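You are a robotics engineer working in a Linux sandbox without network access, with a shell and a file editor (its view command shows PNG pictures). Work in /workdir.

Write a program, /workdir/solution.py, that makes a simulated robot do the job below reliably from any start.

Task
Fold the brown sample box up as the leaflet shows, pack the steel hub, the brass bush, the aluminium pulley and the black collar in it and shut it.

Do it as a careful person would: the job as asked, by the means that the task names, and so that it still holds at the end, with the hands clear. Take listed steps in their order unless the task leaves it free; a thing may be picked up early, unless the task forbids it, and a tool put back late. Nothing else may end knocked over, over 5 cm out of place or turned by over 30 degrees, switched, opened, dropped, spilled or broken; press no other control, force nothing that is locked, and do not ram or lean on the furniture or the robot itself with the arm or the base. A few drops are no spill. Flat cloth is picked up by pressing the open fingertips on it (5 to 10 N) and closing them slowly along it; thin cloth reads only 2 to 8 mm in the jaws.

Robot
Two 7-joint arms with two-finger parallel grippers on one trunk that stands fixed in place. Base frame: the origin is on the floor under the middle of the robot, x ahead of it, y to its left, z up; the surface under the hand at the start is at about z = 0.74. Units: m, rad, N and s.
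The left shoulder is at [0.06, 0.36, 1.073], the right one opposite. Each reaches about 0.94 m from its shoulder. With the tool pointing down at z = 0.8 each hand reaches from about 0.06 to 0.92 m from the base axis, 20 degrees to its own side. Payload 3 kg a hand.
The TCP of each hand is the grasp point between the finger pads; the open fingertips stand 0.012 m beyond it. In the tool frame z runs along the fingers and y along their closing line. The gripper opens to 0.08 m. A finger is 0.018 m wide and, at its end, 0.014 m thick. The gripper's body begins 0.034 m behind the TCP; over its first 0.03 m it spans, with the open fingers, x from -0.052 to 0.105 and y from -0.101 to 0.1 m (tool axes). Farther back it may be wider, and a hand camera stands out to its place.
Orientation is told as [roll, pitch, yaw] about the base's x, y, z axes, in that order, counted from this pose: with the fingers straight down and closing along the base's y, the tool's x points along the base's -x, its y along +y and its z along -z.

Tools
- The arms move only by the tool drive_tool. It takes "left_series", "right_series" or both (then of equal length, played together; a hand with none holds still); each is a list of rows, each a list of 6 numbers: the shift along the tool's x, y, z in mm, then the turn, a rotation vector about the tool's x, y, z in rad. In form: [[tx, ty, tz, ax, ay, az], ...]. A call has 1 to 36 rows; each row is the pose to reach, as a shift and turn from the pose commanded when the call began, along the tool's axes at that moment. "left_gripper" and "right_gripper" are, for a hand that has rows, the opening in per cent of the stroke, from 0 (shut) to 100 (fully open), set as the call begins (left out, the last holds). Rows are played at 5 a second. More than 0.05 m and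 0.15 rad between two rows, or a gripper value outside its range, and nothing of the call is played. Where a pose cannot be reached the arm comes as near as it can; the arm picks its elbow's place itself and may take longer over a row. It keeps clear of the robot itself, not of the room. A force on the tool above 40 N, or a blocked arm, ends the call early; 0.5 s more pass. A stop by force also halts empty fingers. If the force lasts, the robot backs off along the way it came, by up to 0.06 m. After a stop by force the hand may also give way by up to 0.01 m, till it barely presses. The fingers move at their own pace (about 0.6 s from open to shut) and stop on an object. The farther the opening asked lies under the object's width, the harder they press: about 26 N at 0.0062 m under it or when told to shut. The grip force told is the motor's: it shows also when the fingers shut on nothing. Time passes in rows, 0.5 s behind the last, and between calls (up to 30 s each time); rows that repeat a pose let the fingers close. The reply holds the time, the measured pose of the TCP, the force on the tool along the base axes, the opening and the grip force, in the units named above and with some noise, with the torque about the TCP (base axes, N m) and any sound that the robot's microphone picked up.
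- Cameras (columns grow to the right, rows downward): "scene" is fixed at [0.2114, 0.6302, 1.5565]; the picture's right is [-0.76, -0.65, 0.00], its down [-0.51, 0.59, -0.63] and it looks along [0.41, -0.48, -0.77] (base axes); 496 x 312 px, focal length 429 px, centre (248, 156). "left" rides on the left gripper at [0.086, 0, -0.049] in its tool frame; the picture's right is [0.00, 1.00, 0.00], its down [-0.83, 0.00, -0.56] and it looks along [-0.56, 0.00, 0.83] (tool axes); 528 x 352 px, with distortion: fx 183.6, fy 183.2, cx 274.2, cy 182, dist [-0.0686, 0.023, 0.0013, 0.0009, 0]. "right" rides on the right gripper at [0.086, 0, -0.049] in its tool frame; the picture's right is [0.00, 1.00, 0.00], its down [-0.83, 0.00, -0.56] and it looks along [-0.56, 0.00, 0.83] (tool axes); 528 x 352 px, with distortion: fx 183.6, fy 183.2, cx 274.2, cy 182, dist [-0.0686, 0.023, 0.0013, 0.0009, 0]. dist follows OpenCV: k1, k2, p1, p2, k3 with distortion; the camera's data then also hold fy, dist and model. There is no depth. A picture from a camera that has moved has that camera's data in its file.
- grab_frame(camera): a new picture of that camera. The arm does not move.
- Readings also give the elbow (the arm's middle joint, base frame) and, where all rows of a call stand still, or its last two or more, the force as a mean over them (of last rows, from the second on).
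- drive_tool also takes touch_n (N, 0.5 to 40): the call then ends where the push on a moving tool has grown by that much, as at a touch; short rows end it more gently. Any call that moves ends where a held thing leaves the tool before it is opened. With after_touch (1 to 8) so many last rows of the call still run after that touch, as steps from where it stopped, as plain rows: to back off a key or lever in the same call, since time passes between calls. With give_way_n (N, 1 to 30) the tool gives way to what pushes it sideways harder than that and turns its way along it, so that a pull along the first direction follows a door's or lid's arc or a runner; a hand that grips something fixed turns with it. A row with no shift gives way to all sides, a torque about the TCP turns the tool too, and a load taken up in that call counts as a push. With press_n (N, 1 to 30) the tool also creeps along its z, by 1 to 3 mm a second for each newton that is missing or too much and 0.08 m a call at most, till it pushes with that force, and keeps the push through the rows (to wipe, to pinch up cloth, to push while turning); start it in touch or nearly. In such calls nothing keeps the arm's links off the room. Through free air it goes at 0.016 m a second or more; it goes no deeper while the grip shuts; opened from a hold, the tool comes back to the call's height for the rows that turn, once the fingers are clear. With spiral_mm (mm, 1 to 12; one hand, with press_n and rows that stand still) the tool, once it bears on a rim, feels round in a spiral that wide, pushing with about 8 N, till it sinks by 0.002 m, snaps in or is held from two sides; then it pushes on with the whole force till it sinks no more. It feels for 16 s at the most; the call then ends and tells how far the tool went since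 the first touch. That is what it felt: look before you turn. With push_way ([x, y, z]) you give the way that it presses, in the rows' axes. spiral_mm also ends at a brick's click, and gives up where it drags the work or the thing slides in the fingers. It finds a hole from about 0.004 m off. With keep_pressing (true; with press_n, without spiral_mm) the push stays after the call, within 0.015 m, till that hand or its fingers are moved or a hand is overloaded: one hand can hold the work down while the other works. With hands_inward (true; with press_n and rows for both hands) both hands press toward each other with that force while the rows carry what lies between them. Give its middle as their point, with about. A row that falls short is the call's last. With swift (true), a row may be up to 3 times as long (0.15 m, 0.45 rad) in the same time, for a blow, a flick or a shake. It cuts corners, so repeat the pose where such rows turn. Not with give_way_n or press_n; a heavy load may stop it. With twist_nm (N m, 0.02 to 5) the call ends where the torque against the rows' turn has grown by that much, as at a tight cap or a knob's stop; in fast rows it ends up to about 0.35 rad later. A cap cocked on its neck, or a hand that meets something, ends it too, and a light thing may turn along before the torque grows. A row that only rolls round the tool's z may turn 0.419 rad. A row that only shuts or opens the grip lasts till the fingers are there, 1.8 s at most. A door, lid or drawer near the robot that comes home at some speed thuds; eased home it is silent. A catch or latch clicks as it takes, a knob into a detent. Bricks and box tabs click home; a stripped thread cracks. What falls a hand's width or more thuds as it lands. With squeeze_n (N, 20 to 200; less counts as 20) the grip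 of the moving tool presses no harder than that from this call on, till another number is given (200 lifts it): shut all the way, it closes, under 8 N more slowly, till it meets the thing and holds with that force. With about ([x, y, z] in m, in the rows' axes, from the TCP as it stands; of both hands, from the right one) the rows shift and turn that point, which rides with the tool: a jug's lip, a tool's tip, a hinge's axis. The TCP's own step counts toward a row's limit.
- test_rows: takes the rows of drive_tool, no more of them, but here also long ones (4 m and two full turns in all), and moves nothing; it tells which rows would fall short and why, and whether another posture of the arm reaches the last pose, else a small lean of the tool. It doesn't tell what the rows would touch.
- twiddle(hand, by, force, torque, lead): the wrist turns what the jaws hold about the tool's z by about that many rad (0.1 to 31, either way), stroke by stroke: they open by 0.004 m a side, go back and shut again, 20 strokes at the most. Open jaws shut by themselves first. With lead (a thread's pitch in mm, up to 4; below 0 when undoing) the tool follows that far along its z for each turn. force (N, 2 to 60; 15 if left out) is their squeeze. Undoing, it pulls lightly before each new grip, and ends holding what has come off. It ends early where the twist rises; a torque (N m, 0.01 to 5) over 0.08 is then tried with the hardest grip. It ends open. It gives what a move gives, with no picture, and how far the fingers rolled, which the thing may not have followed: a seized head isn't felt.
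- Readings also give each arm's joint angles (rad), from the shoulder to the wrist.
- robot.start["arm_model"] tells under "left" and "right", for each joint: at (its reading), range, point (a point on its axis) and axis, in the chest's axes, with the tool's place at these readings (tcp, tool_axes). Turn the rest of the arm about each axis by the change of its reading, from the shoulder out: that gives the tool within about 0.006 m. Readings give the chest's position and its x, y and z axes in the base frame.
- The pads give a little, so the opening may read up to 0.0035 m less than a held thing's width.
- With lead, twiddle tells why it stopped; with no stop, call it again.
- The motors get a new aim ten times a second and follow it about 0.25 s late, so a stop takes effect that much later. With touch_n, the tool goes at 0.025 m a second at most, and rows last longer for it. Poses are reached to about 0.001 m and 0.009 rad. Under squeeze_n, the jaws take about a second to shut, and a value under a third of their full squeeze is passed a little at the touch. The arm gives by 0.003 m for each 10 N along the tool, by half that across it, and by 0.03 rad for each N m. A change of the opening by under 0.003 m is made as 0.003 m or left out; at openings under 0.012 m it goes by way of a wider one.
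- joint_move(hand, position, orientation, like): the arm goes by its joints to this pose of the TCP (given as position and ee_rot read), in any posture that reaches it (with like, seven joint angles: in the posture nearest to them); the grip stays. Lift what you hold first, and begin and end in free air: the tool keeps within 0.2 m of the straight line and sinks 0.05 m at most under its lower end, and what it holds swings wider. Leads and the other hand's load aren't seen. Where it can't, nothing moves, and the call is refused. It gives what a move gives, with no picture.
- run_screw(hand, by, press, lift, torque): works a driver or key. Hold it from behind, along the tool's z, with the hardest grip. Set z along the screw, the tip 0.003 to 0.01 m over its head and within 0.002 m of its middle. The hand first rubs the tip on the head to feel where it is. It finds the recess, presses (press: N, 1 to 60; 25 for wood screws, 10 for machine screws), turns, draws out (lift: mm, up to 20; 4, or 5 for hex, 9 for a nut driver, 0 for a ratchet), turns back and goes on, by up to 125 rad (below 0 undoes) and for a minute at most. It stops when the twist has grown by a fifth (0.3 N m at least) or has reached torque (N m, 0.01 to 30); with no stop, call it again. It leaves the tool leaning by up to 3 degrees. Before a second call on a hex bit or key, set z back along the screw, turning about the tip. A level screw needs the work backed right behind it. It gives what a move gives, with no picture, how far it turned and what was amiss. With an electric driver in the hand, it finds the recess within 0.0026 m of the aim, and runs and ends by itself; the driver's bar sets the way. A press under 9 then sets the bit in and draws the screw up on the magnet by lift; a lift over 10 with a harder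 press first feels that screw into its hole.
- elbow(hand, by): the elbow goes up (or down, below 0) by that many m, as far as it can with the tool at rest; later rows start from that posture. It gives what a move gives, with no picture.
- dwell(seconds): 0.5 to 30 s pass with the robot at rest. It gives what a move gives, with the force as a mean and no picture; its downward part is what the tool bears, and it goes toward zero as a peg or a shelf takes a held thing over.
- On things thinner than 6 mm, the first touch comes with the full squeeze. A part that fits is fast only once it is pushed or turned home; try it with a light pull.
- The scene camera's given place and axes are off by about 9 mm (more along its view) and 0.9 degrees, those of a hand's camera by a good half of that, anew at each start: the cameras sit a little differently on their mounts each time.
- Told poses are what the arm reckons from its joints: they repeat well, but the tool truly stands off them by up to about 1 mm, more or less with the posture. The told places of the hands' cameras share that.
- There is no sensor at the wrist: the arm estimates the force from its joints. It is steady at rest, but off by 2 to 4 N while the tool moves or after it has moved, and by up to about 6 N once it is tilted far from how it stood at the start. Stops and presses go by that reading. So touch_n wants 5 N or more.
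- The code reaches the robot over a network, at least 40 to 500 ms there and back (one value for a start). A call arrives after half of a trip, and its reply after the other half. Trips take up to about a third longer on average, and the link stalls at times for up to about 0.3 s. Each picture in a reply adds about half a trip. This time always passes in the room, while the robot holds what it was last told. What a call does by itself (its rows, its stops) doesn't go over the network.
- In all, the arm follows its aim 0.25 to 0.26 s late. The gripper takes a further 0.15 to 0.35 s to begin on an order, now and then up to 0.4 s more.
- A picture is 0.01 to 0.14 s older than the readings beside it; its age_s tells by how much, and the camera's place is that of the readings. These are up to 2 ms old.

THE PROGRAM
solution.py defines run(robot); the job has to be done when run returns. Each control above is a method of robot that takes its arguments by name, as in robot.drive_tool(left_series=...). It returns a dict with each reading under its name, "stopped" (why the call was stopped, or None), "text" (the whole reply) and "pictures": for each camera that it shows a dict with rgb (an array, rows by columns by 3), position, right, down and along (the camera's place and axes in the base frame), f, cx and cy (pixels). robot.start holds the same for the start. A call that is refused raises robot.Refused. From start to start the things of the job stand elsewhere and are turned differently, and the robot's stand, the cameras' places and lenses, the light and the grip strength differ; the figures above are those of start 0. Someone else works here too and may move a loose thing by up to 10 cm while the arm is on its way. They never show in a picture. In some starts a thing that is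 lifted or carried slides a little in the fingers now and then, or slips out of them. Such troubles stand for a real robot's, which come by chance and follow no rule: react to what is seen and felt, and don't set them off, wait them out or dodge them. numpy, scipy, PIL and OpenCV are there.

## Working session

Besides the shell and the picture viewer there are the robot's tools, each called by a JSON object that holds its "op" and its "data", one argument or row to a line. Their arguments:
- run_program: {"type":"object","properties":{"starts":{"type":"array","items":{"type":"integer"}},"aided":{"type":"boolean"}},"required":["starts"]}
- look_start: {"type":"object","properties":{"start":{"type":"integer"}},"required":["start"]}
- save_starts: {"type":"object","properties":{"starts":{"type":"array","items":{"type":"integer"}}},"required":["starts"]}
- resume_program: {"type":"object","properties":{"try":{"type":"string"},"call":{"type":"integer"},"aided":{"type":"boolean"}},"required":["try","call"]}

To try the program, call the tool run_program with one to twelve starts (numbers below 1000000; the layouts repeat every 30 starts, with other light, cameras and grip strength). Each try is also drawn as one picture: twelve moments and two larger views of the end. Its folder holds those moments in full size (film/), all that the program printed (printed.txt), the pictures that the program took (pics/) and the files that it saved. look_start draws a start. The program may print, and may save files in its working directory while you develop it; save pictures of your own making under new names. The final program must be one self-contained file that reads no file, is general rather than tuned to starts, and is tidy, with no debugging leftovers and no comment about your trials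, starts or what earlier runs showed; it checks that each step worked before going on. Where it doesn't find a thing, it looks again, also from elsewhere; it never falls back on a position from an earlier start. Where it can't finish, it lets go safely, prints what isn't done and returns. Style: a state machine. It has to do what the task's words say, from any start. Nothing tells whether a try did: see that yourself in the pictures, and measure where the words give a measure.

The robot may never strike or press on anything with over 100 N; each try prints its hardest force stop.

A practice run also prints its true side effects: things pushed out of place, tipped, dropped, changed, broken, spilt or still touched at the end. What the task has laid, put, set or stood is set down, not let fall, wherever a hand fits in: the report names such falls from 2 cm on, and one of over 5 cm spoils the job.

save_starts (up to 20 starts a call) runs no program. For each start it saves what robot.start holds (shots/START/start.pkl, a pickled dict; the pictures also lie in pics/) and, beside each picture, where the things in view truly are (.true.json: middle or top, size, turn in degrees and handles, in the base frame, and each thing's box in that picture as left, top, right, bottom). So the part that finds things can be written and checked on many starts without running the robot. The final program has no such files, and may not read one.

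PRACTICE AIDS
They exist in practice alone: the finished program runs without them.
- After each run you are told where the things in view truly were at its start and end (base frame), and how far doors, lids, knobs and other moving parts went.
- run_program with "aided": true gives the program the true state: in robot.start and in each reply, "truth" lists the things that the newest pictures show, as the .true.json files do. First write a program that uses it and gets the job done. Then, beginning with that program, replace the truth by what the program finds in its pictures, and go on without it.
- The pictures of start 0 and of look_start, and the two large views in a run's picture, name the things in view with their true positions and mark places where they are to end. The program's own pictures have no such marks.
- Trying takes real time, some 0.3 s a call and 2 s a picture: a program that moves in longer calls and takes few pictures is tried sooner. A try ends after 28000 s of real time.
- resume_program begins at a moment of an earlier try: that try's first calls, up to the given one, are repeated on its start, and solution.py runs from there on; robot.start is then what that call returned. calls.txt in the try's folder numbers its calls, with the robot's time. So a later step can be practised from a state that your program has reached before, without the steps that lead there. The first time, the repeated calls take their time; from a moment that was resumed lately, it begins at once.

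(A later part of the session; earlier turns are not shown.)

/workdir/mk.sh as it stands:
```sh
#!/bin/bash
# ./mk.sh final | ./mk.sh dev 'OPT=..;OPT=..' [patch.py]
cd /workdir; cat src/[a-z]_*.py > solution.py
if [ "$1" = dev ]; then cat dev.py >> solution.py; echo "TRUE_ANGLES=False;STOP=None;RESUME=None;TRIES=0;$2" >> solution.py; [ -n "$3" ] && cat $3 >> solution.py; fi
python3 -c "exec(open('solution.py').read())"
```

```bash
cd /workdir && cat src/h_job.py
```

```text
# ---------------------------------------------------------------- the job

class Job:
    """A state machine. Each state is a method that checks its own work and gives the next state."""

    TRIES = 5
    SURVEY_PLACES = {'left': (410, 260, 450), 'right': (410, -200, 450)}
    STEPS = {
        'survey': 'finding the blank',
        'lay_blank': 'laying the blank ready',
        'fold_sides': 'folding the sides up',
        'fold_ears': 'turning the ears in',
        'fold_front': 'folding the front wall up',
        'lock_front': 'locking the inner wall',
        'fold_wings': 'folding the wings',
        'fold_flap': 'folding the flap',
        'fold_back': 'folding the back wall up',
        'pack': 'packing the parts',
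        'shut': 'shutting the lid',
    }

    def __init__(self, robot):
        self.robot = robot
        self.arms = Arms(robot)
        self.folder = Folder(self.arms)
        self.cameras = {hand: Camera() for hand in HANDS}
        self.box = self.bench = None
        self.places = {}         # the pose of the box for each stage

    def run(self, state='survey'):
        setbacks = dict.fromkeys(self.STEPS, 0)
        while state:
            try:
                state = getattr(self, state)()
            except (Setback, self.robot.Refused) as setback:
                print(f'Setback while {self.STEPS[state]}: {setback}')
                setbacks[state] += 1
                self.withdraw()
                if setbacks[state] >= self.TRIES:
                    undone = list(self.STEPS.values())[list(self.STEPS).index(state):]
                    print('Not done:', ', '.join(undone))
                    return
        print('The box is folded, packed and shut.')

    def withdraw(self):
        """Sets down what is held and backs the hands out along their fingers, one that bears on the box last."""
        arms = self.arms
        try:
            if arms.carrying and arms.width('right') > 20:
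                lowered = frame(origin=(0, 0, 15 - arms.aim['right'][2, 3])) @ arms.aim['right']
                arms.play({'right': lowered}, SLOW, touch_n=8)
            arms.carrying = False
            for hand in sorted(HANDS, key=lambda hand: arms.force(hand)[2]):
                if arms.aim[hand][2, 3] < 200:
                    if arms.width(hand) > 2:
                        opening = np.clip(arms.width(hand) + 8, 48, STROKE)
                        arms.play({hand: arms.aim[hand]}, jaws={hand: opening}, rest=3)
                    arms.play({hand: arms.aim[hand] @ frame(origin=(0, 0, -70))}, 8.0)
            arms.play({hand: frame(origin=(0, side * 70, 60)) @ arms.aim[hand]
                       for hand, side in zip(HANDS, (1, -1))}, 20.0)
            arms.rise(300)
        except Setback as setback:
            print(f'The hands stay where they are: {setback}')

    # ---- looking

    @property
    def base(self):
        return box_frame(self.box)

    def view(self, hand):
        return View(self.cameras[hand], self.robot.grab_frame(camera=hand)['pictures'][hand])

    def views_from(self, poses):
        with suppress(Short):                    # a picture from near by serves as well
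            self.arms.fly(poses, jaws=dict.fromkeys(poses, STROKE))
        return [self.view(hand) for hand in poses]

    def views_from_above(self):
        self.arms.rise(160)
        poses = {hand: tool(TABLE, attitude(180), place) for hand, place in self.SURVEY_PLACES.items()}
        with suppress(Short):
            self.arms.fly(poses, jaws=dict.fromkeys(HANDS, STROKE))
        for hand in HANDS:
            self.arms.untwist(hand, poses[hand])
        return [self.view(hand) for hand in HANDS]

    def stand_aside(self, hand):
        self.arms.fly({hand: tool(TABLE, attitude(180), self.SURVEY_PLACES[hand])})

    def measure(self, views, guesses, creases):
        """Takes over the best of the boxes that the guesses lead to; gives how well it fits."""
        self.box, fit = max((locate(views, guess, creases) for guess in guesses),
                            key=lambda found: overlap(views, found[0]))
        return fit

    def look_from_above(self, *creases):
        views, expected = self.views_from_above(), self.box
        if (self.measure(views, [expected], creases) < 0.5
                and self.measure(views, [expected, search(views, expected)], creases) < 0.2):
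            self.box = expected
            raise Setback('the box was not seen')
        return views

    def look(self, *creases, shapes=({},)):
        """Measures the box's pose and the named creases, from its ends or, once the lid is up, from its sides."""
        def poses(**stands):
            return {hand: tool(self.base, attitude(azimuth), place) for hand, (azimuth, place) in stands.items()}

        if self.arms.is_twisted():
            self.views_from_above()
        if self.box['back'] < 20:
            views = self.views_from(poses(left=(90, (0, 260, 170)), right=(-90, (0, -120, 170))))
        else:
            self.arms.rise(190)
            stands = poses(left=(180, (-140, 40, 190)), right=(0, (140, 40, 190)))
            nearest_first = sorted(HANDS, key=lambda hand: apart(self.arms.aim[hand], self.base)[0])
            views = [self.views_from({hand: stands[hand]})[0] for hand in nearest_first]
        if self.measure(views, [{**self.box, **shape} for shape in shapes], creases) < 0.5:
            self.look_from_above(*creases)

    def verify(self, creases, expected, least, most=180):
        """Looks whether creases that were just folded have come to rest where they should."""
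        self.box.update(dict.fromkeys(creases, expected))
        self.look(*creases)
        for name in creases:
            if not least <= self.box[name] <= most:
                raise Setback(f'the {name} stands at {self.box[name]:.0f} degrees')

    def lid_swing(self, *shapes):
        """Looks by how many degrees the lid has swung over; it is shut at 180."""
        self.look('back', 'lid', shapes=shapes or ({},))
        if self.box['lid'] > 60:
            # Only the camera that faces away from the robot is sure to have the table behind the lid's edge.
            view = self.view('left')
            self.box['lid'] = max(range(40, 93),
                                  key=lambda angle: overlap([view], {**self.box, 'lid': angle}) + 3 * angle)
        return self.box['back'] + self.box['lid']

    def calibrate(self):
        """Finds how the cameras sit on the hands, from views of the flat blank from all round."""
        views = self.views_from_above()
        for hand in HANDS:
            home = self.arms.aim[hand]
            side = 1 if hand == 'left' else -1
            for azimuth, shift, height in ((180, (0, -110), 220), (180, (0, 110), 170), (180 - 90 * side, (0, 0), 200),
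                                           (180 - 170 * side, (0, 0), 240)):
                place = carry(self.base, MIDDLE) + (shift[0], side * shift[1]) + 30 * unit(azimuth)
                place[1] = side * max(side * place[1], side * self.SURVEY_PLACES[OTHER[hand]][1] + 170)
                while (self.bench.room(carry(flat(*place, azimuth), HAND_OUTLINE)).min() < 10
                       or np.linalg.norm(place - SHOULDER[hand]) > 700) and place[0] > 380:
                    place[0] -= 10
                views += self.views_from({hand: tool(TABLE, attitude(azimuth), (*place, height))})
            self.arms.fly({hand: home})
        self.box, _ = locate(views[:2], self.box)
        self.box, fit = refine(views, self.box, POSE, list(self.cameras.values()), (10, 6, 3, 2))
        if fit < 0.6:
            raise Setback('the views of the blank do not agree')

    # ---- moving things about

    def take(self, place, others):
        """Picks up the part that lies near a place with the right hand; gives its radius and the hand's lean."""
        for _ in range(5):
            lean = grasp_lean(place)
            rotation = grasp_attitude(place, lean, others, self.box, self.bench)
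            if lean > STEEPEST or leaflet_gap(round_part(TABLE, rotation, place)(4), self.bench) < 0:
                place = self.draw_nearer(place)
                continue
            radius, widths, found = self.size_up('right', rotation, place)
            moved, place = np.linalg.norm(found - place), found
            if moved < 8 and self.grasp(widths, round_part(TABLE, rotation, place)):
                return radius, lean
        raise Setback('a part could not be gripped')

    def size_up(self, hand, rotation, place):
        """Looks closely at the part near a place.

        Gives its radius, the least and greatest opening that a sound grip reads, and its centre.
        """
        if self.box['back'] > 20:
            self.arms.rise(150, [hand])
            self.arms.fly({hand: round_part(TABLE, rotation, place)(150)})
        view, = self.views_from({hand: round_part(TABLE, rotation, place)(90)})
        upright = fit_part(view, place + lattice(36, 2))
        if upright:
            radius = PARTS[upright[0]][0]
            return radius, (2 * radius - 4.5, 2 * radius + 1.5), upright[1]
        for spot in spot_parts([view], self.box, self.bench):
            if np.linalg.norm(spot - place) < 30:
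                return TOPPLED_RADIUS, (14, 50), spot
        raise Missing('the part is not where it was seen')

    def grasp(self, widths, pose_at):
        """Closes the right hand on a part and lifts it a little; if that fails, leaves it and gives False."""
        arms, (least, most) = self.arms, widths
        arms.move({'right': pose_at(60)}, jaws={'right': most + 16.5})
        arms.move({'right': pose_at(11)}, WARY)
        if arms.force('right')[2] < 10:
            arms.move({'right': pose_at(self.folder.level['right'] + 3.5)}, SLOW)
            arms.grip('right', 0, squeeze_n=40)
            if least < arms.width('right') < most:
                arms.carrying = True
                arms.move({'right': pose_at(16)}, 3.0)
                return True
            arms.grip('right', most + 16.5)
        arms.move({'right': pose_at(60)}, WARY)
        return False

    def put(self, pose_at, floor):
        """Sets the held part down on a floor of that height; one that has slid in the jaws lands early."""
        arms, height = self.arms, floor + self.folder.level['right'] + 3
        arms.move({'right': pose_at(height + 23)}, WARY)
        width = arms.width('right')
        arms.play({'right': pose_at(height)}, 0.8, touch_n=8)
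        arms.carrying = False
        arms.grip('right', width + 6.5)
        arms.move({'right': pose_at(height + 30)}, WARY)
        arms.rise(110, ['right'])

    def draw(self, hand, base, rotation, start, end):
        """Slides a part from one place in a frame to another, with the shut fingertips on its top."""
        arms, pose_at = self.arms, round_part(base, rotation, start)
        arms.fly({hand: pose_at(70)}, jaws={hand: 0})
        arms.move({hand: pose_at(48)}, WARY)
        if arms.play({hand: pose_at(14)}, 1.0, touch_n=7):
            shift = base[:2, :2] @ (end - start)
            arms.move({hand: [frame(origin=(*share * shift, -2)) @ arms.aim[hand] for share in (0, 1)]}, 1.5)
        arms.rise(110, [hand], BRISK)

    def draw_inward(self, place):
        """Draws a part that has fallen against a wall of the box toward the middle."""
        start = np.clip(place, (-58, -55), (58, 40))
        self.draw('right', self.base, attitude(-90), start, start + np.clip(place, (-42, -28), (42, 70)) - place)

    def draw_nearer(self, place):
        """Draws a part that lies too far off or too near the leaflet toward the right arm; gives its new place."""
        hand, rotation = touch_attitude(place, self.box, self.bench)
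        self.arms.rise(200)
        self.stand_aside(OTHER[hand])
        *_, start = self.size_up(hand, rotation, place)
        end = start + 100 * unit(bearing(SHOULDER['right'] - start))
        self.draw(hand, TABLE, rotation, start, end)
        self.views_from_above()
        return end

    def busy_map(self, frames=()):
        """The distance from where the box will be worked on, or dragged along these frames."""
        return distance_to(covered([carry(flat(*pose), stage.zone) for stage, pose in self.places.items()]
                                   + [carry(pose, footprint(self.box)) for pose in frames]))

    def park(self, place, others, busy):
        """Moves a part to a free place within easy reach, and gives that place."""
        goal = parking_place(self.bench, busy, others, place)
        _, lean = self.take(place, others)
        at_goal = round_part(TABLE, grasp_attitude(goal, lean, others, self.box, self.bench), goal)
        height = 35 if self.box['front'] < 20 else 70
        self.arms.rise(height + 12, ['right'], BRISK)
        self.arms.fly({'right': at_goal(height)})
        self.put(at_goal, 0.0)
        return goal

    def clear_table(self, frames):
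        """Parks the parts that lie in the box's way or almost out of reach."""
        busy, empty = self.busy_map(frames[1:]), []
        for _ in range(6):
            parts = [place for place in spot_parts(self.look_from_above(), self.box, self.bench)
                     if sum(np.linalg.norm(place - other) < 20 for other in empty) < 2]
            in_the_way = [number for number, place in enumerate(parts)
                          if look_up(busy, place) < 28 or grasp_lean(place)]
            if not in_the_way:
                return
            for number in sorted(in_the_way, key=lambda number: parts[number][1]):
                try:
                    parts[number] = self.park(parts[number], parts[:number] + parts[number + 1:], busy)
                except Missing:
                    empty.append(parts[number])
                    break
        raise Setback('a part keeps lying in the way')

    def find_parts(self):
        """The places of the parts on the table; if none shows from above, both hands look from elsewhere."""
        parts = spot_parts(self.look_from_above(), self.box, self.bench)
        for shift in ((130, 100, -90), (130, -160, -90), (-40, -160, -90)):
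            if parts:
                return parts
            parts = spot_parts(self.views_from({hand: tool(TABLE, attitude(180), np.add(place, shift))
                                                for hand, place in self.SURVEY_PLACES.items()}), self.box, self.bench)
        return parts

    def pack_part(self, place, others, inside):
        """Takes a part from the table to a free place in the box."""
        if grasp_lean(place):
            place = self.park(place, others, self.busy_map())
        radius, _ = self.take(place, others)
        goal = place_inside(radius, inside)

        def in_box(height):
            return tool(self.base, attitude(-90), (*goal, height))

        self.arms.rise(80, ['right'], BRISK)
        beside_lid = carry(np.linalg.inv(self.base), place)[1] - 30
        if beside_lid > 0:
            self.arms.move({'right': frame(origin=-beside_lid * self.base[:3, 1]) @ self.arms.aim['right']})
        self.arms.fly({'right': in_box(68)})
        self.put(in_box, CARD)

    def drag(self, frames):
        hand, point, azimuth, frames = choose_drag(self.box, frames, self.bench)

        def on_card(pose, height):
            return tool(pose, attitude(azimuth), (*point, height))

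        self.arms.fly({hand: on_card(frames[0], 110)}, jaws={hand: STROKE})
        self.arms.move({hand: on_card(frames[0], 55)}, BRISK)
        height = self.arms.press(hand, lambda z: on_card(frames[0], z), CARD + self.folder.level[hand], 19)
        self.arms.play({hand: [on_card(pose, height) for pose in frames]}, 2.5, 1.5)
        self.arms.rise(60, [hand], WARY)
        reached = self.arms.aim[hand] @ np.linalg.inv(on_card(TABLE, 48))
        self.box.update(x=reached[0, 3], y=reached[1, 3], yaw=bearing(reached[:, 0]))

    def is_laid(self, stage):
        """Whether the box lies near its place for a stage, with hardly less room than was planned."""
        poses = np.array([[self.box[key] for key in POSE], self.places[stage]])
        distance, angle = apart(*(flat(*pose) @ flat(*stage.centre) for pose in poses))
        slack, planned = stage.slack(self.bench, poses)
        return distance < 20 and angle < 6 and slack > min(12, planned - 8)

    def lay(self, stage):
        """Drags the box to its place for a stage, unless it lies there."""
        for drags in range(10):
            if self.is_laid(stage):
                if drags:
                    self.look()
                return
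            self.clear_table(route(self.box, self.places[stage], self.bench))
            self.drag(route(self.box, self.places[stage], self.bench))
            self.look_from_above()
        raise Setback('the box would not slide to its place')

    def get_ready(self, stage, *creases):
        self.look(*creases)
        self.lay(stage)

    def pair(self, offset, y):
        """For each hand the frame of its crease of a pair, with x across the panel."""
        return {hand: self.base @ flat(sign * offset, y, 90 - 90 * sign) for hand, sign in zip(HANDS, (-1, 1))}

    # ---- the states

    def survey(self):
        views = self.views_from_above()
        self.box = search(views, new_box(0, 0, 0))
        self.bench = Bench(views, self.box)
        self.calibrate()
        self.bench = Bench(views, self.box)
        self.places = {**plan(self.bench, EDGE_STAGE, TRAY_STAGE), **plan(self.bench, WING_STAGE),
                       **plan(self.bench, LID_STAGE)}
        return 'lay_blank'

    def lay_blank(self):
        self.look_from_above()
        self.lay(EDGE_STAGE)
        self.calibrate()
        return 'fold_sides'

    def fold_sides(self):
        self.look('left side', 'right side')
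        for hand, sign, stage in zip(HANDS, (-1, 1), (EDGE_STAGE, TRAY_STAGE)):
            side = f'{hand} side'
            if self.box[side] < 12:
                self.lay(stage)
                self.folder.fold_panel(hand, self.pair(HALF_X, 0)[hand], SIDE, 0, None,
                                       self.base, (-sign * 48, sign * 25), 45 + sign * 90, 12)
                self.verify([side], 22, 12)
        for hand, sign in zip(HANDS, (-1, 1)):
            side = f'{hand} side'
            if self.box[side] < 76:
                self.lay(TRAY_STAGE)
                self.folder.fold_panel(hand, self.pair(HALF_X, 0)[hand], SIDE, self.box[side], 148,
                                       self.base, (0, sign * 150), sign * 90, 0)
                self.verify([side], 86, 76, 100)
        return 'fold_ears'

    def fold_ears(self):
        for end, word in ((-1, 'front'), (1, 'back')):
            names = [f'{hand} {word} ear' for hand in HANDS]
            self.get_ready(TRAY_STAGE, *names)
            ears = [(sign, self.box[f'{hand} side']) for hand, sign in (('right', 1), ('left', -1))
                    if self.box[f'{hand} {word} ear'] < 70]
            if ears:
                self.folder.turn_ears(self.base, end, ears, 142)
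                self.verify(names, 85, 70)
                self.box.update(dict.fromkeys(names, 85))
        return 'fold_front'

    def fold_front(self):
        self.get_ready(EDGE_STAGE, 'front', 'top', 'left side', 'right side')
        if self.box['front'] < 18:
            self.folder.set_sides(self.pair(HALF_X, 0))
            self.folder.raise_front(self.base, self.box)
            self.box.update({'top': 27, 'left side': 84, 'right side': 84})
            self.verify(['front'], 30, 18)
        return 'lock_front'

    def lock_front(self):
        raised, sprung_back = {'front': 30, 'top': 27, 'inner': 0}, {'front': 52, 'top': 36, 'inner': 72}
        locked = {'front': 90, 'top': 80, 'inner': 99, 'left side': 89, 'right side': 89,
                  'left front ear': 90, 'right front ear': 90}
        self.look('front', shapes=(raised, sprung_back))
        if self.box['front'] < 82:
            self.lay(EDGE_STAGE)
            self.folder.roll_front(self.base, self.box)
            self.folder.press_front(self.base)
            self.box.update(locked)
            self.verify(['front'], 90, 82)
        self.box.update(locked)
        return 'fold_wings'

    def fold_wings(self):
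        self.get_ready(WING_STAGE, 'left wing', 'right wing')
        for hand, sign in zip(HANDS, (-1, 1)):
            wing = f'{hand} wing'
            if self.box[wing] < 87:
                self.folder.fold_panel(hand, self.pair(WING_X, 207)[hand], WING, self.box[wing], 156,
                                       self.base, (-sign * 52, 207), 90 + 90 * sign, 14)
                self.verify([wing], 93, 87)
        return 'fold_flap'

    def fold_flap(self):
        self.get_ready(LID_STAGE, 'flap')
        if self.box['flap'] < 48:
            self.folder.fold_panel('left', self.base @ flat(0, FLAP_Y, 90), FLAP, self.box['flap'], 97,
                                   self.base, (0, 150), -90, 0)
            self.verify(['flap'], 58, 48)
        return 'fold_back'

    def fold_back(self):
        self.get_ready(LID_STAGE, 'back')
        if self.box['back'] < 25:
            self.folder.raise_back(self.base)
            self.verify(['back'], 42, 25)
        return 'pack'

    def pack(self):
        for _ in range(10):
            self.look('back')
            self.stand_aside('left')
            view, = self.views_from({'right': tool(self.base, attitude(-90), (0, 20, 130))})
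            inside = parts_inside(view, self.base)
            at_wall = [place for radius, place in inside if abs(place[0]) + radius > 76 or place[1] - radius < -64]
            if at_wall:
                self.draw_inward(at_wall[0])
                continue
            if len(inside) == len(PARTS):
                return 'shut'
            parts = self.find_parts()
            if not parts:
                raise Setback('a part was not found')
            for number, place in enumerate(parts):
                with suppress(Missing):
                    self.pack_part(place, parts[:number] + parts[number + 1:], inside)
                    break
        raise Setback('not all parts are seen in their places')

    def shut(self):
        if self.lid_swing() < 165:
            self.folder.shut_lid(self.base, self.box)
            if self.lid_swing({'back': 88, 'lid': 90, 'flap': 88}, {'back': 52, 'lid': 55, 'flap': 62}) < 165:
                raise Setback('the lid sprang open')
        self.stand_aside('left')
        self.folder.level_lid(self.base)
        if self.lid_swing() < 176:
            raise Setback('the lid stands proud')
        return None


def run(robot):
    Job(robot).run()
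```

```bash
cd /workdir && cat src/e_arms.py && cat dev.py && cat tr.sh
```

```text
# ---------------------------------------------------------------- the arms

REACH = (290.0, 775.0)                           # of a wrist from its shoulder, seen from above
BLIND = {'left': -71.0, 'right': 88.0}           # the bearing that a hand's camera cannot be turned through
DOWN = np.diag([-1.0, 1.0, -1.0])
TIP, CAMERA_EDGE, BACK_EDGE = (0, 0, 12), (9, 0, 12), (-9, 0, 12)      # points of the fingertips
WRIST = (0, 0, -210)
HAND_OUTLINE = np.array([(105, 0), (32, 100), (-32, 100), (-52, 0), (-32, -100), (32, -100),
                         (0, 50), (0, -50), (55, 0)])
HAND_BODY = np.array([(x, y, z) for x, y in HAND_OUTLINE for z in (-34, -100)])
FAST, BRISK, WARY, SLOW, CREEP = 40.0, 12.0, 5.0, 2.0, 0.5              # mm a row
STROKE = 80.0
LOST = 'the held thing left the tool'


def attitude(azimuth, lean_x=0.0, lean_y=0.0):
    """Fingers down, the camera toward the azimuth, and the wrist leaning toward +x and +y."""
    lean = np.hypot(lean_x, lean_y) + 1e-12
    return spin((-lean_y / lean, lean_x / lean, 0), lean) @ spin(Z, azimuth - 180) @ DOWN


def heading(pose):
    """The azimuth and the leans that `attitude` takes."""
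    up = -pose[:3, 2]
    lean = np.degrees(np.arccos(np.clip(up[2], -1, 1))) * up[:2] / (np.linalg.norm(up[:2]) + 1e-12)
    return np.array([bearing(attitude(0) @ attitude(0, *lean).T @ pose[:3, 0]), *lean])


def tool(base, rotation, place, point=TIP):
    """The pose of the TCP that puts a point of the fingers at a place in a frame."""
    return base @ frame(rotation, np.array(place, float) - rotation @ point)


def reach_margin(hand, points):
    distance = np.linalg.norm(points - SHOULDER[hand], axis=-1)
    return np.minimum(distance - REACH[0], REACH[1] - distance)


def turn_margin(hand, azimuth):
    return np.abs((np.asarray(azimuth) - BLIND[hand] + 180) % 360 - 180)


class Arms:
    """Moves the hands through poses given in the table frame."""

    def __init__(self, robot):
        self.robot = robot
        self.reading = robot.start
        self.aim = {hand: self.pose(hand) for hand in HANDS}
        self.postures = {}
        self.clicks = 0
        self.carrying = False

    def pose(self, hand):
        return frame(Rotation.from_euler('xyz', self.reading[f'{hand}_ee_rot']).as_matrix() @ DOWN,
                     1000 * np.array(self.reading[f'{hand}_position']) - TABLE_TOP)

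    def force(self, hand):
        return np.array(self.reading[f'{hand}_contact_force'])

    def width(self, hand):
        return 1000 * self.reading[f'{hand}_width']

    def note(self, reading):
        self.reading = reading
        self.clicks += sum(line.count('click') for line in reading['text'].splitlines() if 'heard' in line)

    def wait(self, seconds):
        self.note(self.robot.dwell(seconds=seconds))

    def rows(self, paths, step, turn):
        """Cuts the hands' paths into equally many steps."""
        count = max(len(path) for path in paths.values())
        paths = {hand: [self.aim[hand], *path] + path[-1:] * (count - len(path)) for hand, path in paths.items()}
        poses = {hand: [] for hand in paths}
        for leg in range(count):
            sizes = np.array([apart(*path[leg:leg + 2]) for path in paths.values()]) / (step, turn)
            steps = max(1, int(np.ceil(sizes.max() - 1e-6)))
            for hand, path in paths.items():
                poses[hand] += [between(*path[leg:leg + 2], (k + 1) / steps) for k in range(steps)]
        return poses

    def play(self, paths, step=FAST, turn=7.0, jaws=None, rest=0, **options):
        """Drives along paths; gives the reason if the robot stopped early."""
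        poses = self.rows({hand: path if isinstance(path, list) else [path] for hand, path in paths.items()},
                          step, turn)
        poses = {hand: path + path[-1:] * rest for hand, path in poses.items()}
        options.update({f'{hand}_gripper': 100 * width / STROKE for hand, width in (jaws or {}).items()})
        count, done, alarms = len(next(iter(poses.values()))), 0, 0
        while done < count:
            stopped = self.drive({hand: path[done:done + 36] for hand, path in poses.items()}, options)
            if not stopped:
                done += 36
            elif LOST in stopped and not self.carrying and alarms < 6:
                # Card that gives way between the jaws feels like a lost load.
                row = re.search(r'row (\d+)', stopped)
                done, alarms = done + (int(row[1]) - 1 if row else 0), alarms + 1
            else:
                return stopped
        return None

    def drive(self, poses, options):
        """Makes one call of the robot; gives the reason if it ended early."""
        series = {}
        for hand, path in poses.items():
            shifts = np.linalg.inv(self.aim[hand]) @ np.array(path)
            series[f'{hand}_series'] = np.hstack(
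                [shifts[:, :3, 3], Rotation.from_matrix(shifts[:, :3, :3]).as_rotvec()]).tolist()
        try:
            self.note(self.robot.drive_tool(**series, **options))
        except self.robot.Refused as refusal:
            raise Setback(f'a move was refused: {refusal}') from None
        self.aim.update({hand: path[-1] for hand, path in poses.items()})
        stopped = self.reading['stopped'] or next(
            (f'the {hand} hand fell short' for hand in poses if self.strayed(hand)), None)
        if stopped:
            self.aim.update({hand: self.pose(hand) for hand in poses})
        return stopped

    def strayed(self, hand):
        """Whether a hand stands farther from its aim than its load explains."""
        distance, angle = apart(self.aim[hand], self.pose(hand))
        load = np.linalg.norm(self.force(hand))
        return distance > 6 + 0.7 * load or angle > 4 + 0.3 * load

    def move(self, paths, *speeds, **options):
        stopped = self.play(paths, *speeds, **options)
        if stopped:
            raise Setback(stopped)

    def fly(self, goals, jaws=None):
        """Goes through free air, turning each hand the way round that its wrist allows."""
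        for _ in range(4):
            paths = {}
            for hand, goal in goals.items():
                start, end = heading(self.aim[hand]), heading(goal)
                for angles in (start, end):
                    angles[0] = (angles[0] - BLIND[hand]) % 360 + BLIND[hand]
                legs = 1 + int(abs(end[0] - start[0]) / 40)
                paths[hand] = [frame(attitude(*(start + share * (end - start))),
                                     between(self.aim[hand], goal, share)[:3, 3])
                               for share in np.arange(1, legs + 1) / legs]
            self.play(paths, jaws=jaws, rest=1)
            if self.reading['stopped']:
                raise Setback(self.reading['stopped'])
            for hand in goals:
                self.raise_elbow(hand)
            goals = {hand: goal for hand, goal in goals.items()
                     if (np.array(apart(goal, self.pose(hand))) > (2.5, 1.2)).any()}
            if not goals:
                return
            self.aim.update({hand: self.pose(hand) for hand in goals})
        raise Short(f'the {" and ".join(goals)} hand could not get to its place')

    def raise_elbow(self, hand):
        """Brings an elbow that has swung aside back over the line from its shoulder to its wrist."""
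        wrist = carry(self.pose(hand), WRIST)[:2] - SHOULDER[hand]
        elbow = 1000 * np.array(self.reading[f'{hand}_elbow'][:2]) - SHOULDER[hand]
        if abs(elbow @ unit(bearing(wrist) + 90)) > 110:
            try:
                self.note(self.robot.elbow(hand=hand, by=0.2))
            except self.robot.Refused as refusal:
                print(f'The {hand} elbow stays where it is: {refusal}')

    def untwist(self, hand, pose):
        """Gives an arm back the posture in which it first came to a pose, if its joints have wandered."""
        angles = self.reading[f'{hand}_joint angles']
        usual = self.postures.setdefault(hand, angles)
        if np.abs(np.subtract(angles, usual)).max() > 0.3:
            try:
                self.note(self.robot.joint_move(
                    hand=hand, position=((pose[:3, 3] + TABLE_TOP) / 1000).tolist(),
                    orientation=Rotation.from_matrix(pose[:3, :3] @ DOWN).as_euler('xyz').tolist(), like=usual))
            except self.robot.Refused as refusal:
                print(f'The {hand} arm keeps its posture: {refusal}')
            self.aim[hand] = self.pose(hand)

    def is_twisted(self):
        """Whether an elbow has swung out so far that the arms may get in each other's way."""
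        return any(abs(self.reading[f'{hand}_joint angles'][2]) > 0.9 for hand in HANDS)

    def grip(self, hand, width, **options):
        self.move({hand: self.aim[hand]}, jaws={hand: width}, rest=5, **options)

    def rise(self, height, hands=HANDS, step=FAST):
        """Takes hands straight up, if they are lower than this."""
        paths = {hand: frame(origin=(0, 0, height - self.aim[hand][2, 3])) @ self.aim[hand]
                 for hand in hands if self.aim[hand][2, 3] < height - 1}
        if paths and self.play(paths, step) and self.reading['stopped']:
            raise Setback(self.reading['stopped'])

    def press(self, hand, pose_at, surface, newtons):
        """Comes down on a surface of about that height and loads it; gives the height aimed at."""
        self.move({hand: pose_at(surface + 4.5)}, WARY)
        height = surface - 1.5
        self.move({hand: pose_at(height)}, CREEP)
        for _ in range(4):
            lacking = newtons - self.force(hand)[2]
            if lacking < 2:
                return height
            height -= min(lacking / 3.2, 5)
            self.move({hand: pose_at(height)}, SLOW if lacking < newtons - 4 else CREEP)
        if self.force(hand)[2] < newtons / 2:
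            raise Setback('the hand found nothing to press on')
        return height

    def strain(self, goals, gives):
        """Reaches goals against a load by adding to them what the arms give; updates `gives`."""
        for _ in range(2):
            self.move({hand: frame(origin=gives[hand]) @ goal for hand, goal in goals.items()}, 1.0)
            for hand in goals:
                give = self.aim[hand][:3, 3] - self.pose(hand)[:3, 3]
                gives[hand] = give * min(1, 8 / (np.linalg.norm(give) + 1e-9))




# ================================================================ dev
import pickle, os, sys, time, traceback
np.set_printoptions(precision=1, suppress=True, linewidth=220)
TN={'left side':'left side','right side':'right side','left front ear':'left front ear','right front ear':'right front ear','left back ear':'left back ear','right back ear':'right back ear','front wall':'front','wall top':'top','inner wall':'inner','back wall':'back','lid':'lid','left lid wing':'left wing','right lid wing':'right wing','lid flap':'flap'}
SN=dict(zip(TN.values(),'Ls Rs Lf Rf Lb Rb F Top In B Lid Lw Rw Fl'.split()))
PIV={'left side':(-86.5,0),'right side':(86.5,0),'back':(0,76.6),'front':(0,-76.6)}
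BOTH=False
class Spy:
    def __init__(s,robot):
        s.r=robot; s.start=robot.start; s.Refused=robot.Refused; s.n=0; s.true=new_box(0,0,0); s.parts={}; s.pics=[]; s.clock=0; s.trace=[]; s.eat(robot.start)
    def eat(s,r):
        s.clock=r.get('clock',s.clock)
        th={t['name'].replace('brown sample box','').strip():t for t in r.get('truth',[])}
        for k,t in th.items():
            if k in TN: s.true[TN[k]]=t['now']
            if k=='leaflet':
                p=np.array(t['centre'])*1000
                if s.leaf is None: s.leaf=p
                if np.linalg.norm(p-s.leaf)>1.5: s.log(f"!! leaflet moved {p-s.leaf}"); s.leaf=p
            if k in PARTS:
                p=np.array(t['centre'])*1000-TABLE_TOP
                if k in s.parts and np.linalg.norm(p-s.parts[k])>4: s.log(f"   {k} -> {p}")
                s.parts[k]=p
        if '' in th and 'lid' in th and 'back wall' not in th and 'pivot' in th['lid']:
            d=np.array(th['lid']['pivot'])*1000-np.array(th['']['centre'])*1000; s.true['back']=bearing((d[:2]@unit(th['']['yaw']+90)-78.3,d[2]))
        if '' in th:
            A=[(0,0)]; B=[th['']['centre'][:2]]
            for k,t in th.items():
                if k in TN and TN[k] in PIV and 'pivot' in t: A.append(PIV[TN[k]]); B.append(t['pivot'][:2])
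            if abs(s.true['back'])<1 and abs(s.true['lid'])<1:
                for k,p in (('lid',(0,124.7)),('lid flap',(0,267.7))):
                    if k in th and 'pivot' in th[k]: A.append(p); B.append(th[k]['pivot'][:2])
            A=np.array(A,float); B=np.array(B)*1000; a=(A-A.mean(0))@[1,1j]; c=(B-B.mean(0))@[1,1j]
            y=np.degrees(np.angle((a.conj()*c).sum()+3000*np.exp(1j*np.radians(th['']['yaw'])))); o=B.mean(0)-carry(flat(0,0,y),A.mean(0))
            s.true.update(x=o[0],y=o[1],yaw=y)
        return r
    def call(s,name,kw):
        r=s.eat(getattr(s.r,name)(**kw)); s.n+=1
        if name=='grab_frame': s.pics.append((kw['camera'],r['pictures'][kw['camera']]))
        else:
            fr=[f for f in traceback.extract_stack() if f.name not in('call','drive_tool','dwell','play','drive','move','<module>')][-2:]
            o=f"{s.n} t{s.clock:.0f} {'/'.join(f.name+':'+str(f.lineno) for f in fr)}"
            inv=np.linalg.inv(box_frame(s.true))
            for h in HANDS:
                P=inv@frame(Rotation.from_euler('xyz',r[h+'_ee_rot']).as_matrix()@DOWN,1000*np.array(r[h+'_position'])-TABLE_TOP)
                if h+'_series' in kw or BOTH or r['stopped']: o+=f" {h[0].upper()}({','.join(f'{v:.1f}' for v in carry(P,TIP))})F({','.join(f'{v:.0f}' for v in inv[:3,:3]@r[h+'_contact_force'])})w{1000*r[h+'_width']:.{int(0.002<r[h+'_width']<.017)}f}"+(f"g{r[h+'_finger_force']:.0f}" if 0.002<r[h+'_width']<.017 else '')
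                if h+'_series' in kw or kw.get('hand')==h:
                    w=carry(frame(Rotation.from_euler('xyz',r[h+'_ee_rot']).as_matrix()@DOWN,1000*np.array(r[h+'_position'])),(0,0,-210))[:2]-SHOULDER[h]; sw=(1000*np.array(r[h+'_elbow'][:2])-SHOULDER[h])@unit(bearing(w)+90)
                    if abs(sw)>60 and (fr[-1].name=='fly' or name=='elbow') or name=='elbow': o+=f" e{h[0]}{sw:.0f}j{r[h+'_joint angles'][0]:.1f},{r[h+'_joint angles'][2]:.1f}"
            ex=[l for l in r['text'].splitlines() if ('heard' in l or ':' not in l[:45]) and 'joints allow' not in l]
            if any('short by' in l for l in ex) or name=='joint_move': ex=[l[-90:] for l in ex]+[str(np.round(r[h+'_joint angles'],1)) for h in HANDS]
            s.log(o+' | '+s.angles(True)+' '+' '.join(ex)[:200]+(' STOP '+r['stopped'][:110] if r['stopped'] else ''))
        return r
    last={}; leaf=None
    def angles(s,changed=False):
        ks=[k for k in SN if (abs(s.true[k]-s.last.get(k,0))>0.8 if changed else abs(s.true[k])>1.5)]
        if changed: s.last.update({k:s.true[k] for k in ks})
        return ' '.join(f"{SN[k]}{s.true[k]:.0f}" for k in ks)
    def log(s,t):
        with open('trace.txt','a') as f: f.write(t+'\n')
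    def drive_tool(s,**kw): return s.call('drive_tool',kw)
    def dwell(s,**kw): return s.call('dwell',kw)
    def grab_frame(s,**kw): return s.call('grab_frame',kw)
    def __getattr__(s,name): return lambda **kw: s.call(name,kw)
def say(t):
    SPY.log(f'# [{SPY.n}] '+t)
    if t[:2] in('en',) or t[:2]=='==' and RESUME: print(f'[{SPY.n}] {t}')
_locate=locate; REC=[]
def locate(views,box,creases=()):
    t=time.time(); out,fit=_locate(views,box,creases); T=SPY.true
    REC.append(dict(kind='locate',n=SPY.n,pics=[v.raw for v in views],cams={h:(c.balance,c.mount) for h,c in JOB.cameras.items()},prior=dict(box),creases=creases,true=dict(T),parts=dict(SPY.parts)))
    if AIDED:
        e=np.linalg.inv(box_frame(T))@box_frame(out)
        say(f"look err({e[0,3]:.1f},{e[1,3]:.1f},{bearing(e[:,0]):.1f}) fit{fit:.2f} "+' '.join(f"{SN[k]}{T[k]:.0f}{out[k]-T[k]:+.0f}" for k in creases))
        if TRUE_ANGLES:
            out={**out,**{k:T[k] for k in CREASES}}
            if apart(e,TABLE)[0]>2.5 or fit<.5: out,fit=refine(views,{**out,**{k:T[k] for k in POSE}},POSE); fit=max(fit,.6)
    else: say(f"look ({out['x']:.0f},{out['y']:.0f},{out['yaw']:.1f}) fit{fit:.2f} "+' '.join(f"{SN[k]}{out[k]:.0f}" for k in creases))
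    return out,fit
_fit_part=fit_part
def fit_part(view,centres,floor=0.0,*a):
    out=_fit_part(view,centres,floor,*a)
    if not floor or len(a[0])==4: REC.append(dict(kind='part',n=SPY.n,pics=[view.raw],cams={h:(c.balance,c.mount) for h,c in JOB.cameras.items()},place=centres.mean(0),floor=floor,true=dict(SPY.true),parts=dict(SPY.parts)))
    say(f"part{' in box' if floor else ''} {out and out[0]} {out and (out[1]-SPY.parts.get(out[0],np.zeros(3))[:2])}"); return out
_spot=spot_parts
def spot_parts(views,box,bench):
    out=_spot(views,box,bench)
    say('spots '+' '.join(f"{min(np.linalg.norm(p-q[:2]) for q in SPY.parts.values()):.0f}" if SPY.parts else str(p) for p in out)); return out
class DevJob(Job):
    def view(self,hand):
        v=Job.view(self,hand); v.raw=SPY.pics.pop(); return v
    def calibrate(self):
        n=len(REC); vs=[]; old=self.view
        self.view=lambda h: (vs.append(old(h)),vs[-1])[1]
        try: Job.calibrate(self)
        finally: del self.view; REC.append(dict(kind='calib',n=SPY.n,pics=[v.raw for v in vs],true=dict(SPY.true),prior=dict(self.box),parts=dict(SPY.parts)))
        e=np.linalg.inv(box_frame(SPY.true))@self.base
        say(f"calib err({e[0,3]:.1f},{e[1,3]:.1f},{bearing(e[:,0]):.2f}) {[c.mount for c in self.cameras.values()]}".replace('array',''))
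def wrap(name):
    def f(self):
        st=dict(box=self.box,bench=self.bench and vars(self.bench),places=list(self.places.values()),cams={h:(c.balance,c.mount) for h,c in self.cameras.items()},level=self.folder.level,state=name,true=SPY.true,parts=SPY.parts,aim=self.arms.aim,extra={k:v for k,v in vars(self).items() if k not in('robot','arms','folder','cameras','box','bench','places')})
        pickle.dump(st,open(f'state_{SPY.n}.pkl','wb')); say(f"== {name} {SPY.angles()}"+(f" {np.array(st['places'],int).tolist()}" if name=='lay_blank' else ''))
        if name==STOP: return None
        return getattr(Job,name)(self)
    return f
for k in Job.STEPS: setattr(DevJob,k,wrap(k))
import builtins
def print(*a,_p=builtins.print):
    _p(*[str(x)[:130] for x in a])
    if str(a[0])[:3] in('Set','Not'): SPY.log('!! '+' '.join(map(str,a)))
def run(robot):
    global SPY,JOB,AIDED
    AIDED='truth' in robot.start; SPY=Spy(robot); JOB=DevJob(SPY); state='survey'
    if RESUME:
        st=pickle.load(open(f'/workdir/runs/{RESUME[0]}/state_{RESUME[1]}.pkl','rb')); SPY.n=RESUME[1]; AIDED=True
        JOB.box=st['box']; JOB.bench=Bench.__new__(Bench); vars(JOB.bench).update(st['bench']); JOB.places=dict(zip((EDGE_STAGE,TRAY_STAGE,WING_STAGE,LID_STAGE),st['places'])); vars(JOB).update(st['extra'])
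        for h,(b,m) in st['cams'].items(): JOB.cameras[h].balance=b; JOB.cameras[h].mount=m
        JOB.folder.level=st['level']; state=st['state']; SPY.true=st['true']; SPY.parts=st['parts']; JOB.arms.aim=st['aim']
    if TRIES: Job.TRIES=TRIES
    try: JOB.run(state)
    finally:
        say('end '+SPY.angles()+f" clicks{JOB.arms.clicks} "+' '.join(str(carry(np.linalg.inv(box_frame(SPY.true)),p)) for p in SPY.parts.values())); pickle.dump(REC,open('rec.pkl','wb'))
#!/bin/bash
# ./tr.sh RUN [from-pattern] [n]
f=$(ls -d /workdir/runs/$1*/ | head -1)trace.txt
awk -v p="${2:-.}" '$0~p && !d {d=1} d' $f | grep -v -E "hold_down:[0-9]+/(press|fly)|views_from|untwist|withdraw|raise_elbow" | sed -E 's/^([0-9]+) t[0-9]+ ([a-z_]+:[0-9]+\/)?/\1 /; s/ e[lr]-?[0-9]+j[-0-9.,]+//g; s/ +\| +$//; s/\(the readings.*//' | cut -c1-${4:-170} | head -n ${3:-60}
```

```bash
cd /workdir && ./mk.sh dev 'TRIES=1;RESUME=("110_start33",568);BOTH=True' && ls runs | tail -8
```

```text
115_start49
115_start52
115_start53
115_start57
115_start87
116_start46
117_start46
118_start57
```

{"op": "resume_program", "data": {
  "try": "110_start33",
  "call": 568,
  "aided": true
}}

```text
start 33: the program ran to its end; ended at 1662 s after 59 calls; force stops 0; side effects: none; picture: runs/119_start33/film.png
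truly, at the start (base frame, m): brown sample box middle [0.502, 0.18, 0.741], turned 19.0 degrees; steel hub middle [0.44, -0.061, 0.75], turned -78.0 degrees; brown sample box inside top [0.502, 0.182, 0.743], turned 19.0 degrees; brass bush middle [0.635, -0.007, 0.75], turned 103.0 degrees; aluminium pulley middle [0.655, -0.217, 0.75], turned 153.0 degrees; black collar middle [0.4, -0.27, 0.748], turned 99.0 degrees; brown sample box back wall middle [0.469, 0.275, 0.741], turned to -0.0 degrees (shut 90.0, open 0.0); brown sample box right side middle [0.607, 0.217, 0.741], turned to 0.0 degrees (shut 90.0, open 0.0); brown sample box right back ear middle [0.574, 0.311, 0.741], turned to 0.0 degrees (shut 90.0, open 0.0); brown sample box left side middle [0.398, 0.144, 0.741], turned to 0.0 degrees (shut 90.0, open 0.0); brown sample box left back ear middle [0.365, 0.239, 0.741], turned to 0.0 degrees (shut 90.0, open 0.0); brown sample box front wall middle [0.536, 0.085, 0.741], turned to -0.0 degrees (shut 90.0, open 0.0); brown sample box lid middle [0.438, 0.366, 0.741], turned to 0.0 degrees (shut 90.0, open 0.0); brown sample box wall top middle [0.545, 0.059, 0.741], turned to -0.0 degrees (shut 90.0, open 0.0); brown sample box right front ear middle [0.64, 0.12, 0.741], turned to -0.0 degrees (shut 90.0, open 0.0); brown sample box right lid wing middle [0.532, 0.401, 0.741], turned to 0.0 degrees (shut 90.0, open 0.0)
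truly, at the end (base frame, m): brown sample box right lid wing middle [0.511, -0.16, 0.771], turned to 95.2 degrees (shut 90.0, open 0.0); brown sample box left lid wing middle [0.366, -0.088, 0.771], turned to 91.6 degrees (shut 90.0, open 0.0); brown sample box right side middle [0.515, -0.166, 0.766], turned to 89.3 degrees (shut 90.0, open 0.0); brown sample box left side middle [0.36, -0.089, 0.766], turned to 89.3 degrees (shut 90.0, open 0.0); brown sample box lid middle [0.441, -0.121, 0.789], turned to 93.0 degrees (shut 90.0, open 0.0); brown sample box back wall middle [0.472, -0.058, 0.766], turned to 87.4 degrees (shut 90.0, open 0.0); brown sample box wall top middle [0.405, -0.194, 0.79], turned to 78.9 degrees (shut 90.0, open 0.0); brown sample box inner wall middle [0.407, -0.19, 0.767], turned to 100.1 degrees (shut 90.0, open 0.0); brown sample box front wall middle [0.403, -0.197, 0.766], turned to 89.5 degrees (shut 90.0, open 0.0); leaflet middle [0.858, 0.172, 0.873], turned -76.0 degrees
truly, parts that move: brown sample box back wall turns from 90 (shut) to 0 (open) degrees: -0 at the start, -0.9 to 90.5 on the way, 87.4 at the end; brown sample box right side turns from 90 (shut) to 0 (open) degrees: 0 at the start, 0 to 143.4 on the way, 89.3 at the end; brown sample box right back ear turns from 90 (shut) to 0 (open) degrees: 0 at the start, -16.3 to 141.1 on the way, 89.4 at the end; brown sample box left side turns from 90 (shut) to 0 (open) degrees: 0 at the start, 0 to 143.7 on the way, 89.3 at the end; brown sample box left back ear turns from 90 (shut) to 0 (open) degrees: 0 at the start, -16.9 to 141.1 on the way, 89.4 at the end; brown sample box front wall turns from 90 (shut) to 0 (open) degrees: -0 at the start, -0 to 91.6 on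 the way, 89.5 at the end; brown sample box lid turns from 90 (shut) to 0 (open) degrees: 0 at the start, -0.3 to 93 on the way, 93 at the end; brown sample box wall top turns from 90 (shut) to 0 (open) degrees: -0 at the start, -0.2 to 79.8 on the way, 78.9 at the end
[568] == shut Ls89 Rs89 Lf90 Rf90 Lb85 Rb85 F90 Top79 In100 B42 Lw92 Rw95 Fl56
The box is folded, packed and shut.
[627] end Ls89 Rs89 Lf90 Rf90 Lb89 Rb89 F90 Top79 In100 B87 Lid93 Lw92 Rw95 Fl87 clicks0 [ 36.1 -29.4  13. ] [-38.9  27.2  13. ] [
```

```bash
cd /workdir && ./tr.sh 119_start33 . 70 200
```

```text
# [568] == shut Ls89 Rs89 Lf90 Rf90 Lb85 Rb85 F90 Top79 In100 B42 Lw92 Rw95 Fl56
569 rise:746 L(-198.3,331.2,450.2)F(2,-2,-0)w80 R(-2.3,20.0,177.9)F(-0,2,-1)w80 | Ls89 Rs89 Lf90 Rf90 Lb85 Rb85 F90 Top79 In100 B42 Lw92 Rw95 Fl56 
# [573] look err(-1.3,0.1,-0.2) fit0.63 B44-3 Lid-0+3
574 rise:746 L(-140.0,40.5,228.6)F(-0,-0,1)w80 R(138.1,39.4,190.8)F(-0,0,0)w80
575 fly:700 L(0.7,290.4,240.9)F(2,2,-1)w60 R(138.0,39.4,191.0)F(0,1,0)w80 | B42 
576 fly:700 L(0.2,345.4,68.5)F(1,1,0)w60 R(-2.7,-103.1,77.2)F(-1,1,0)w70 | B44 
577 shut_lid:1304 L(0.2,345.4,68.5)F(2,2,-0)w60 R(-3.0,-92.9,38.7)F(1,-1,2)w70
578 shut_lid:1305 L(0.2,345.4,68.5)F(2,2,-1)w60 R(-2.5,-87.4,38.8)F(1,-1,1)w70
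579 fly:700 L(-0.3,259.0,61.9)F(1,1,-1)w60 R(-2.6,-87.2,38.9)F(1,-1,1)w70
580 shut_lid:1308 L(-0.5,120.6,151.4)F(1,1,-1)w60 R(-2.5,-87.0,38.9)F(1,-1,1)w70 | B86 Lid5 
   aluminium pulley -> [ 393. -124.   13.]
581 shut_lid:1308 L(-0.6,48.0,126.6)F(2,3,1)w60 R(-3.5,-86.6,38.9)F(1,-1,1)w70 | B90 Lid31 
582 shut_lid:1310 L(-0.8,47.7,126.8)F(2,3,1)w60 R(-3.7,-112.9,62.0)F(2,3,1)w70
583 shut_lid:1311 L(-1.1,48.0,126.8)F(2,3,1)w60 R(-3.2,-128.3,108.4)F(2,3,0)w0
584 shut_lid:1313 L(-1.1,55.7,59.7)F(-0,1,3)w80 R(-3.2,-128.2,108.4)F(2,3,0)w0 | Lb90 Rb90 Lid56 
585 grip:740 L(-1.1,56.0,59.8)F(1,0,2)w60 R(-3.2,-128.2,108.4)F(2,3,-0)w0 | Lid57 
586 strain:767 L(-1.1,56.0,59.5)F(1,-0,2)w60 R(-3.2,-128.2,108.4)F(2,3,-0)w0
587 strain:767 L(-1.6,56.1,56.9)F(2,-0,2)w60 R(-3.2,-128.3,108.4)F(2,3,-0)w0 | Lid60 
588 shut_lid:1318 L(-1.9,56.0,56.7)F(1,1,2)w60 R(-3.9,-84.9,122.8)F(1,0,1)w0
589 shut_lid:1319 L(-1.9,56.1,56.7)F(1,1,1)w60 R(-3.2,-78.4,109.0)F(0,0,1)w0
590 strain:767 L(-1.9,56.3,56.7)F(2,0,-0)w60 R(-3.6,-73.7,98.1)F(1,-1,2)w0 | B88 Lid64 Fl73 
591 strain:767 L(-1.9,56.4,56.7)F(1,1,-0)w60 R(-2.5,-72.6,97.7)F(-1,-1,2)w0 | Fl76 
592 strain:767 L(-2.3,55.5,56.1)F(3,2,-1)w60 R(-2.4,-69.6,89.1)F(1,-3,3)w0 | Lid66 Fl91 
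593 strain:767 L(-2.3,55.5,56.1)F(3,2,-1)w60 R(-2.6,-69.6,89.1)F(1,-3,3)w0
594 strain:767 L(-2.0,54.7,55.4)F(2,4,0)w60 R(-2.6,-68.2,78.2)F(2,-3,3)w0 | Lid69 Fl100 
595 strain:767 L(-2.0,54.7,55.4)F(2,4,0)w60 R(-2.6,-68.6,78.1)F(2,-2,2)w0
596 strain:767 L(-2.4,53.0,53.4)F(-0,3,3)w60 R(-2.5,-71.0,66.4)F(-0,-1,1)w0 | Lid73 Fl101 
597 strain:767 L(-2.3,52.9,53.1)F(0,4,4)w60 R(-3.2,-71.0,66.6)F(-0,-2,0)w0
598 strain:767 L(-2.1,52.2,50.3)F(2,4,2)w60 R(-2.4,-71.3,53.6)F(0,-3,1)w0 | Lid80 
599 strain:767 L(-1.8,52.3,50.3)F(1,5,2)w60 R(-2.1,-71.2,53.7)F(0,-2,1)w0
600 shut_lid:1322 L(-1.8,52.5,50.5)F(0,2,3)w60 R(-5.2,-101.3,58.6)F(1,3,0)w0 | Fl93 
601 shut_lid:1323 L(-2.0,52.8,50.4)F(0,2,2)w60 R(-5.5,-132.0,88.6)F(2,2,0)w0 | B87 
602 strain:767 L(-1.8,51.9,48.3)F(-1,1,3)w60 R(-5.3,-131.6,88.9)F(2,2,0)w0 | Lid85 Fl92 
603 strain:767 L(-1.8,52.0,48.1)F(-1,1,4)w60 R(-5.3,-131.7,88.9)F(2,2,0)w0
604 strain:767 L(-1.5,52.3,46.1)F(1,2,4)w60 R(-5.3,-131.8,88.9)F(2,2,0)w0 | Lid90 Fl89 
605 strain:767 L(-1.7,51.7,44.5)F(2,3,4)w60 R(-5.3,-131.7,88.9)F(2,2,0)w0 | Lid91 
606 wait:626 L(-1.9,51.2,44.5)F(1,3,3)w60 R(-4.4,-131.6,88.9)F(2,2,0)w0 | Fl88 
607 shut_lid:1327 L(-0.7,62.7,75.9)F(-1,-0,-0)w60 R(-4.4,-131.6,88.9)F(1,1,1)w0
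608 rise:746 L(-1.0,62.7,109.5)F(-0,2,-0)w60 R(-4.6,-131.3,107.7)F(0,1,0)w0
609 rise:746 L(-0.6,62.6,179.5)F(1,2,-0)w60 R(-4.6,-131.3,177.9)F(1,2,-1)w0
# [613] look err(-0.6,0.4,-0.4) fit0.83 B87+1 Lid92+1
# [613] look err(-0.6,0.4,-0.4) fit0.84 B87+1 Lid92-1
615 fly:700 L(-197.8,334.4,450.5)F(1,2,1)w80 R(136.9,41.2,190.9)F(-0,1,0)w80
616 fly:700 L(-197.5,334.6,450.5)F(1,2,1)w80 R(-1.9,-39.2,109.7)F(1,2,1)w80 | B89 
617 level_lid:1336 L(-197.5,334.6,450.5)F(1,1,1)w80 R(-1.3,-39.0,70.0)F(1,2,-1)w80
618 level_lid:1337 L(-197.6,334.7,450.5)F(1,1,1)w80 R(-1.4,-39.0,51.2)F(0,2,1)w80 | Lid93 Fl87 
619 wait:626 L(-197.5,334.6,450.5)F(1,1,1)w80 R(-1.4,-39.0,51.0)F(0,2,1)w80
620 level_lid:1339 L(-197.6,334.6,450.5)F(1,1,1)w80 R(-1.9,-39.5,64.6)F(-0,1,-2)w80
621 rise:746 L(-197.6,334.9,450.3)F(-0,1,1)w80 R(-2.0,-39.5,107.7)F(-0,1,0)w80
622 rise:746 L(-197.6,334.3,450.6)F(0,2,1)w80 R(-1.6,-40.3,177.8)F(3,2,-1)w80
# [626] look err(-0.9,0.5,-0.4) fit0.83 B87+1 Lid93-2
# [627] end Ls89 Rs89 Lf90 Rf90 Lb89 Rb89 F90 Top79 In100 B87 Lid93 Lw92 Rw95 Fl87 clicks0 [ 36.1 -29.4  13. ] [-38.9  27.2  13. ] [-41.7 -18.8  13. ] [33.6 29.7 11. ]
```

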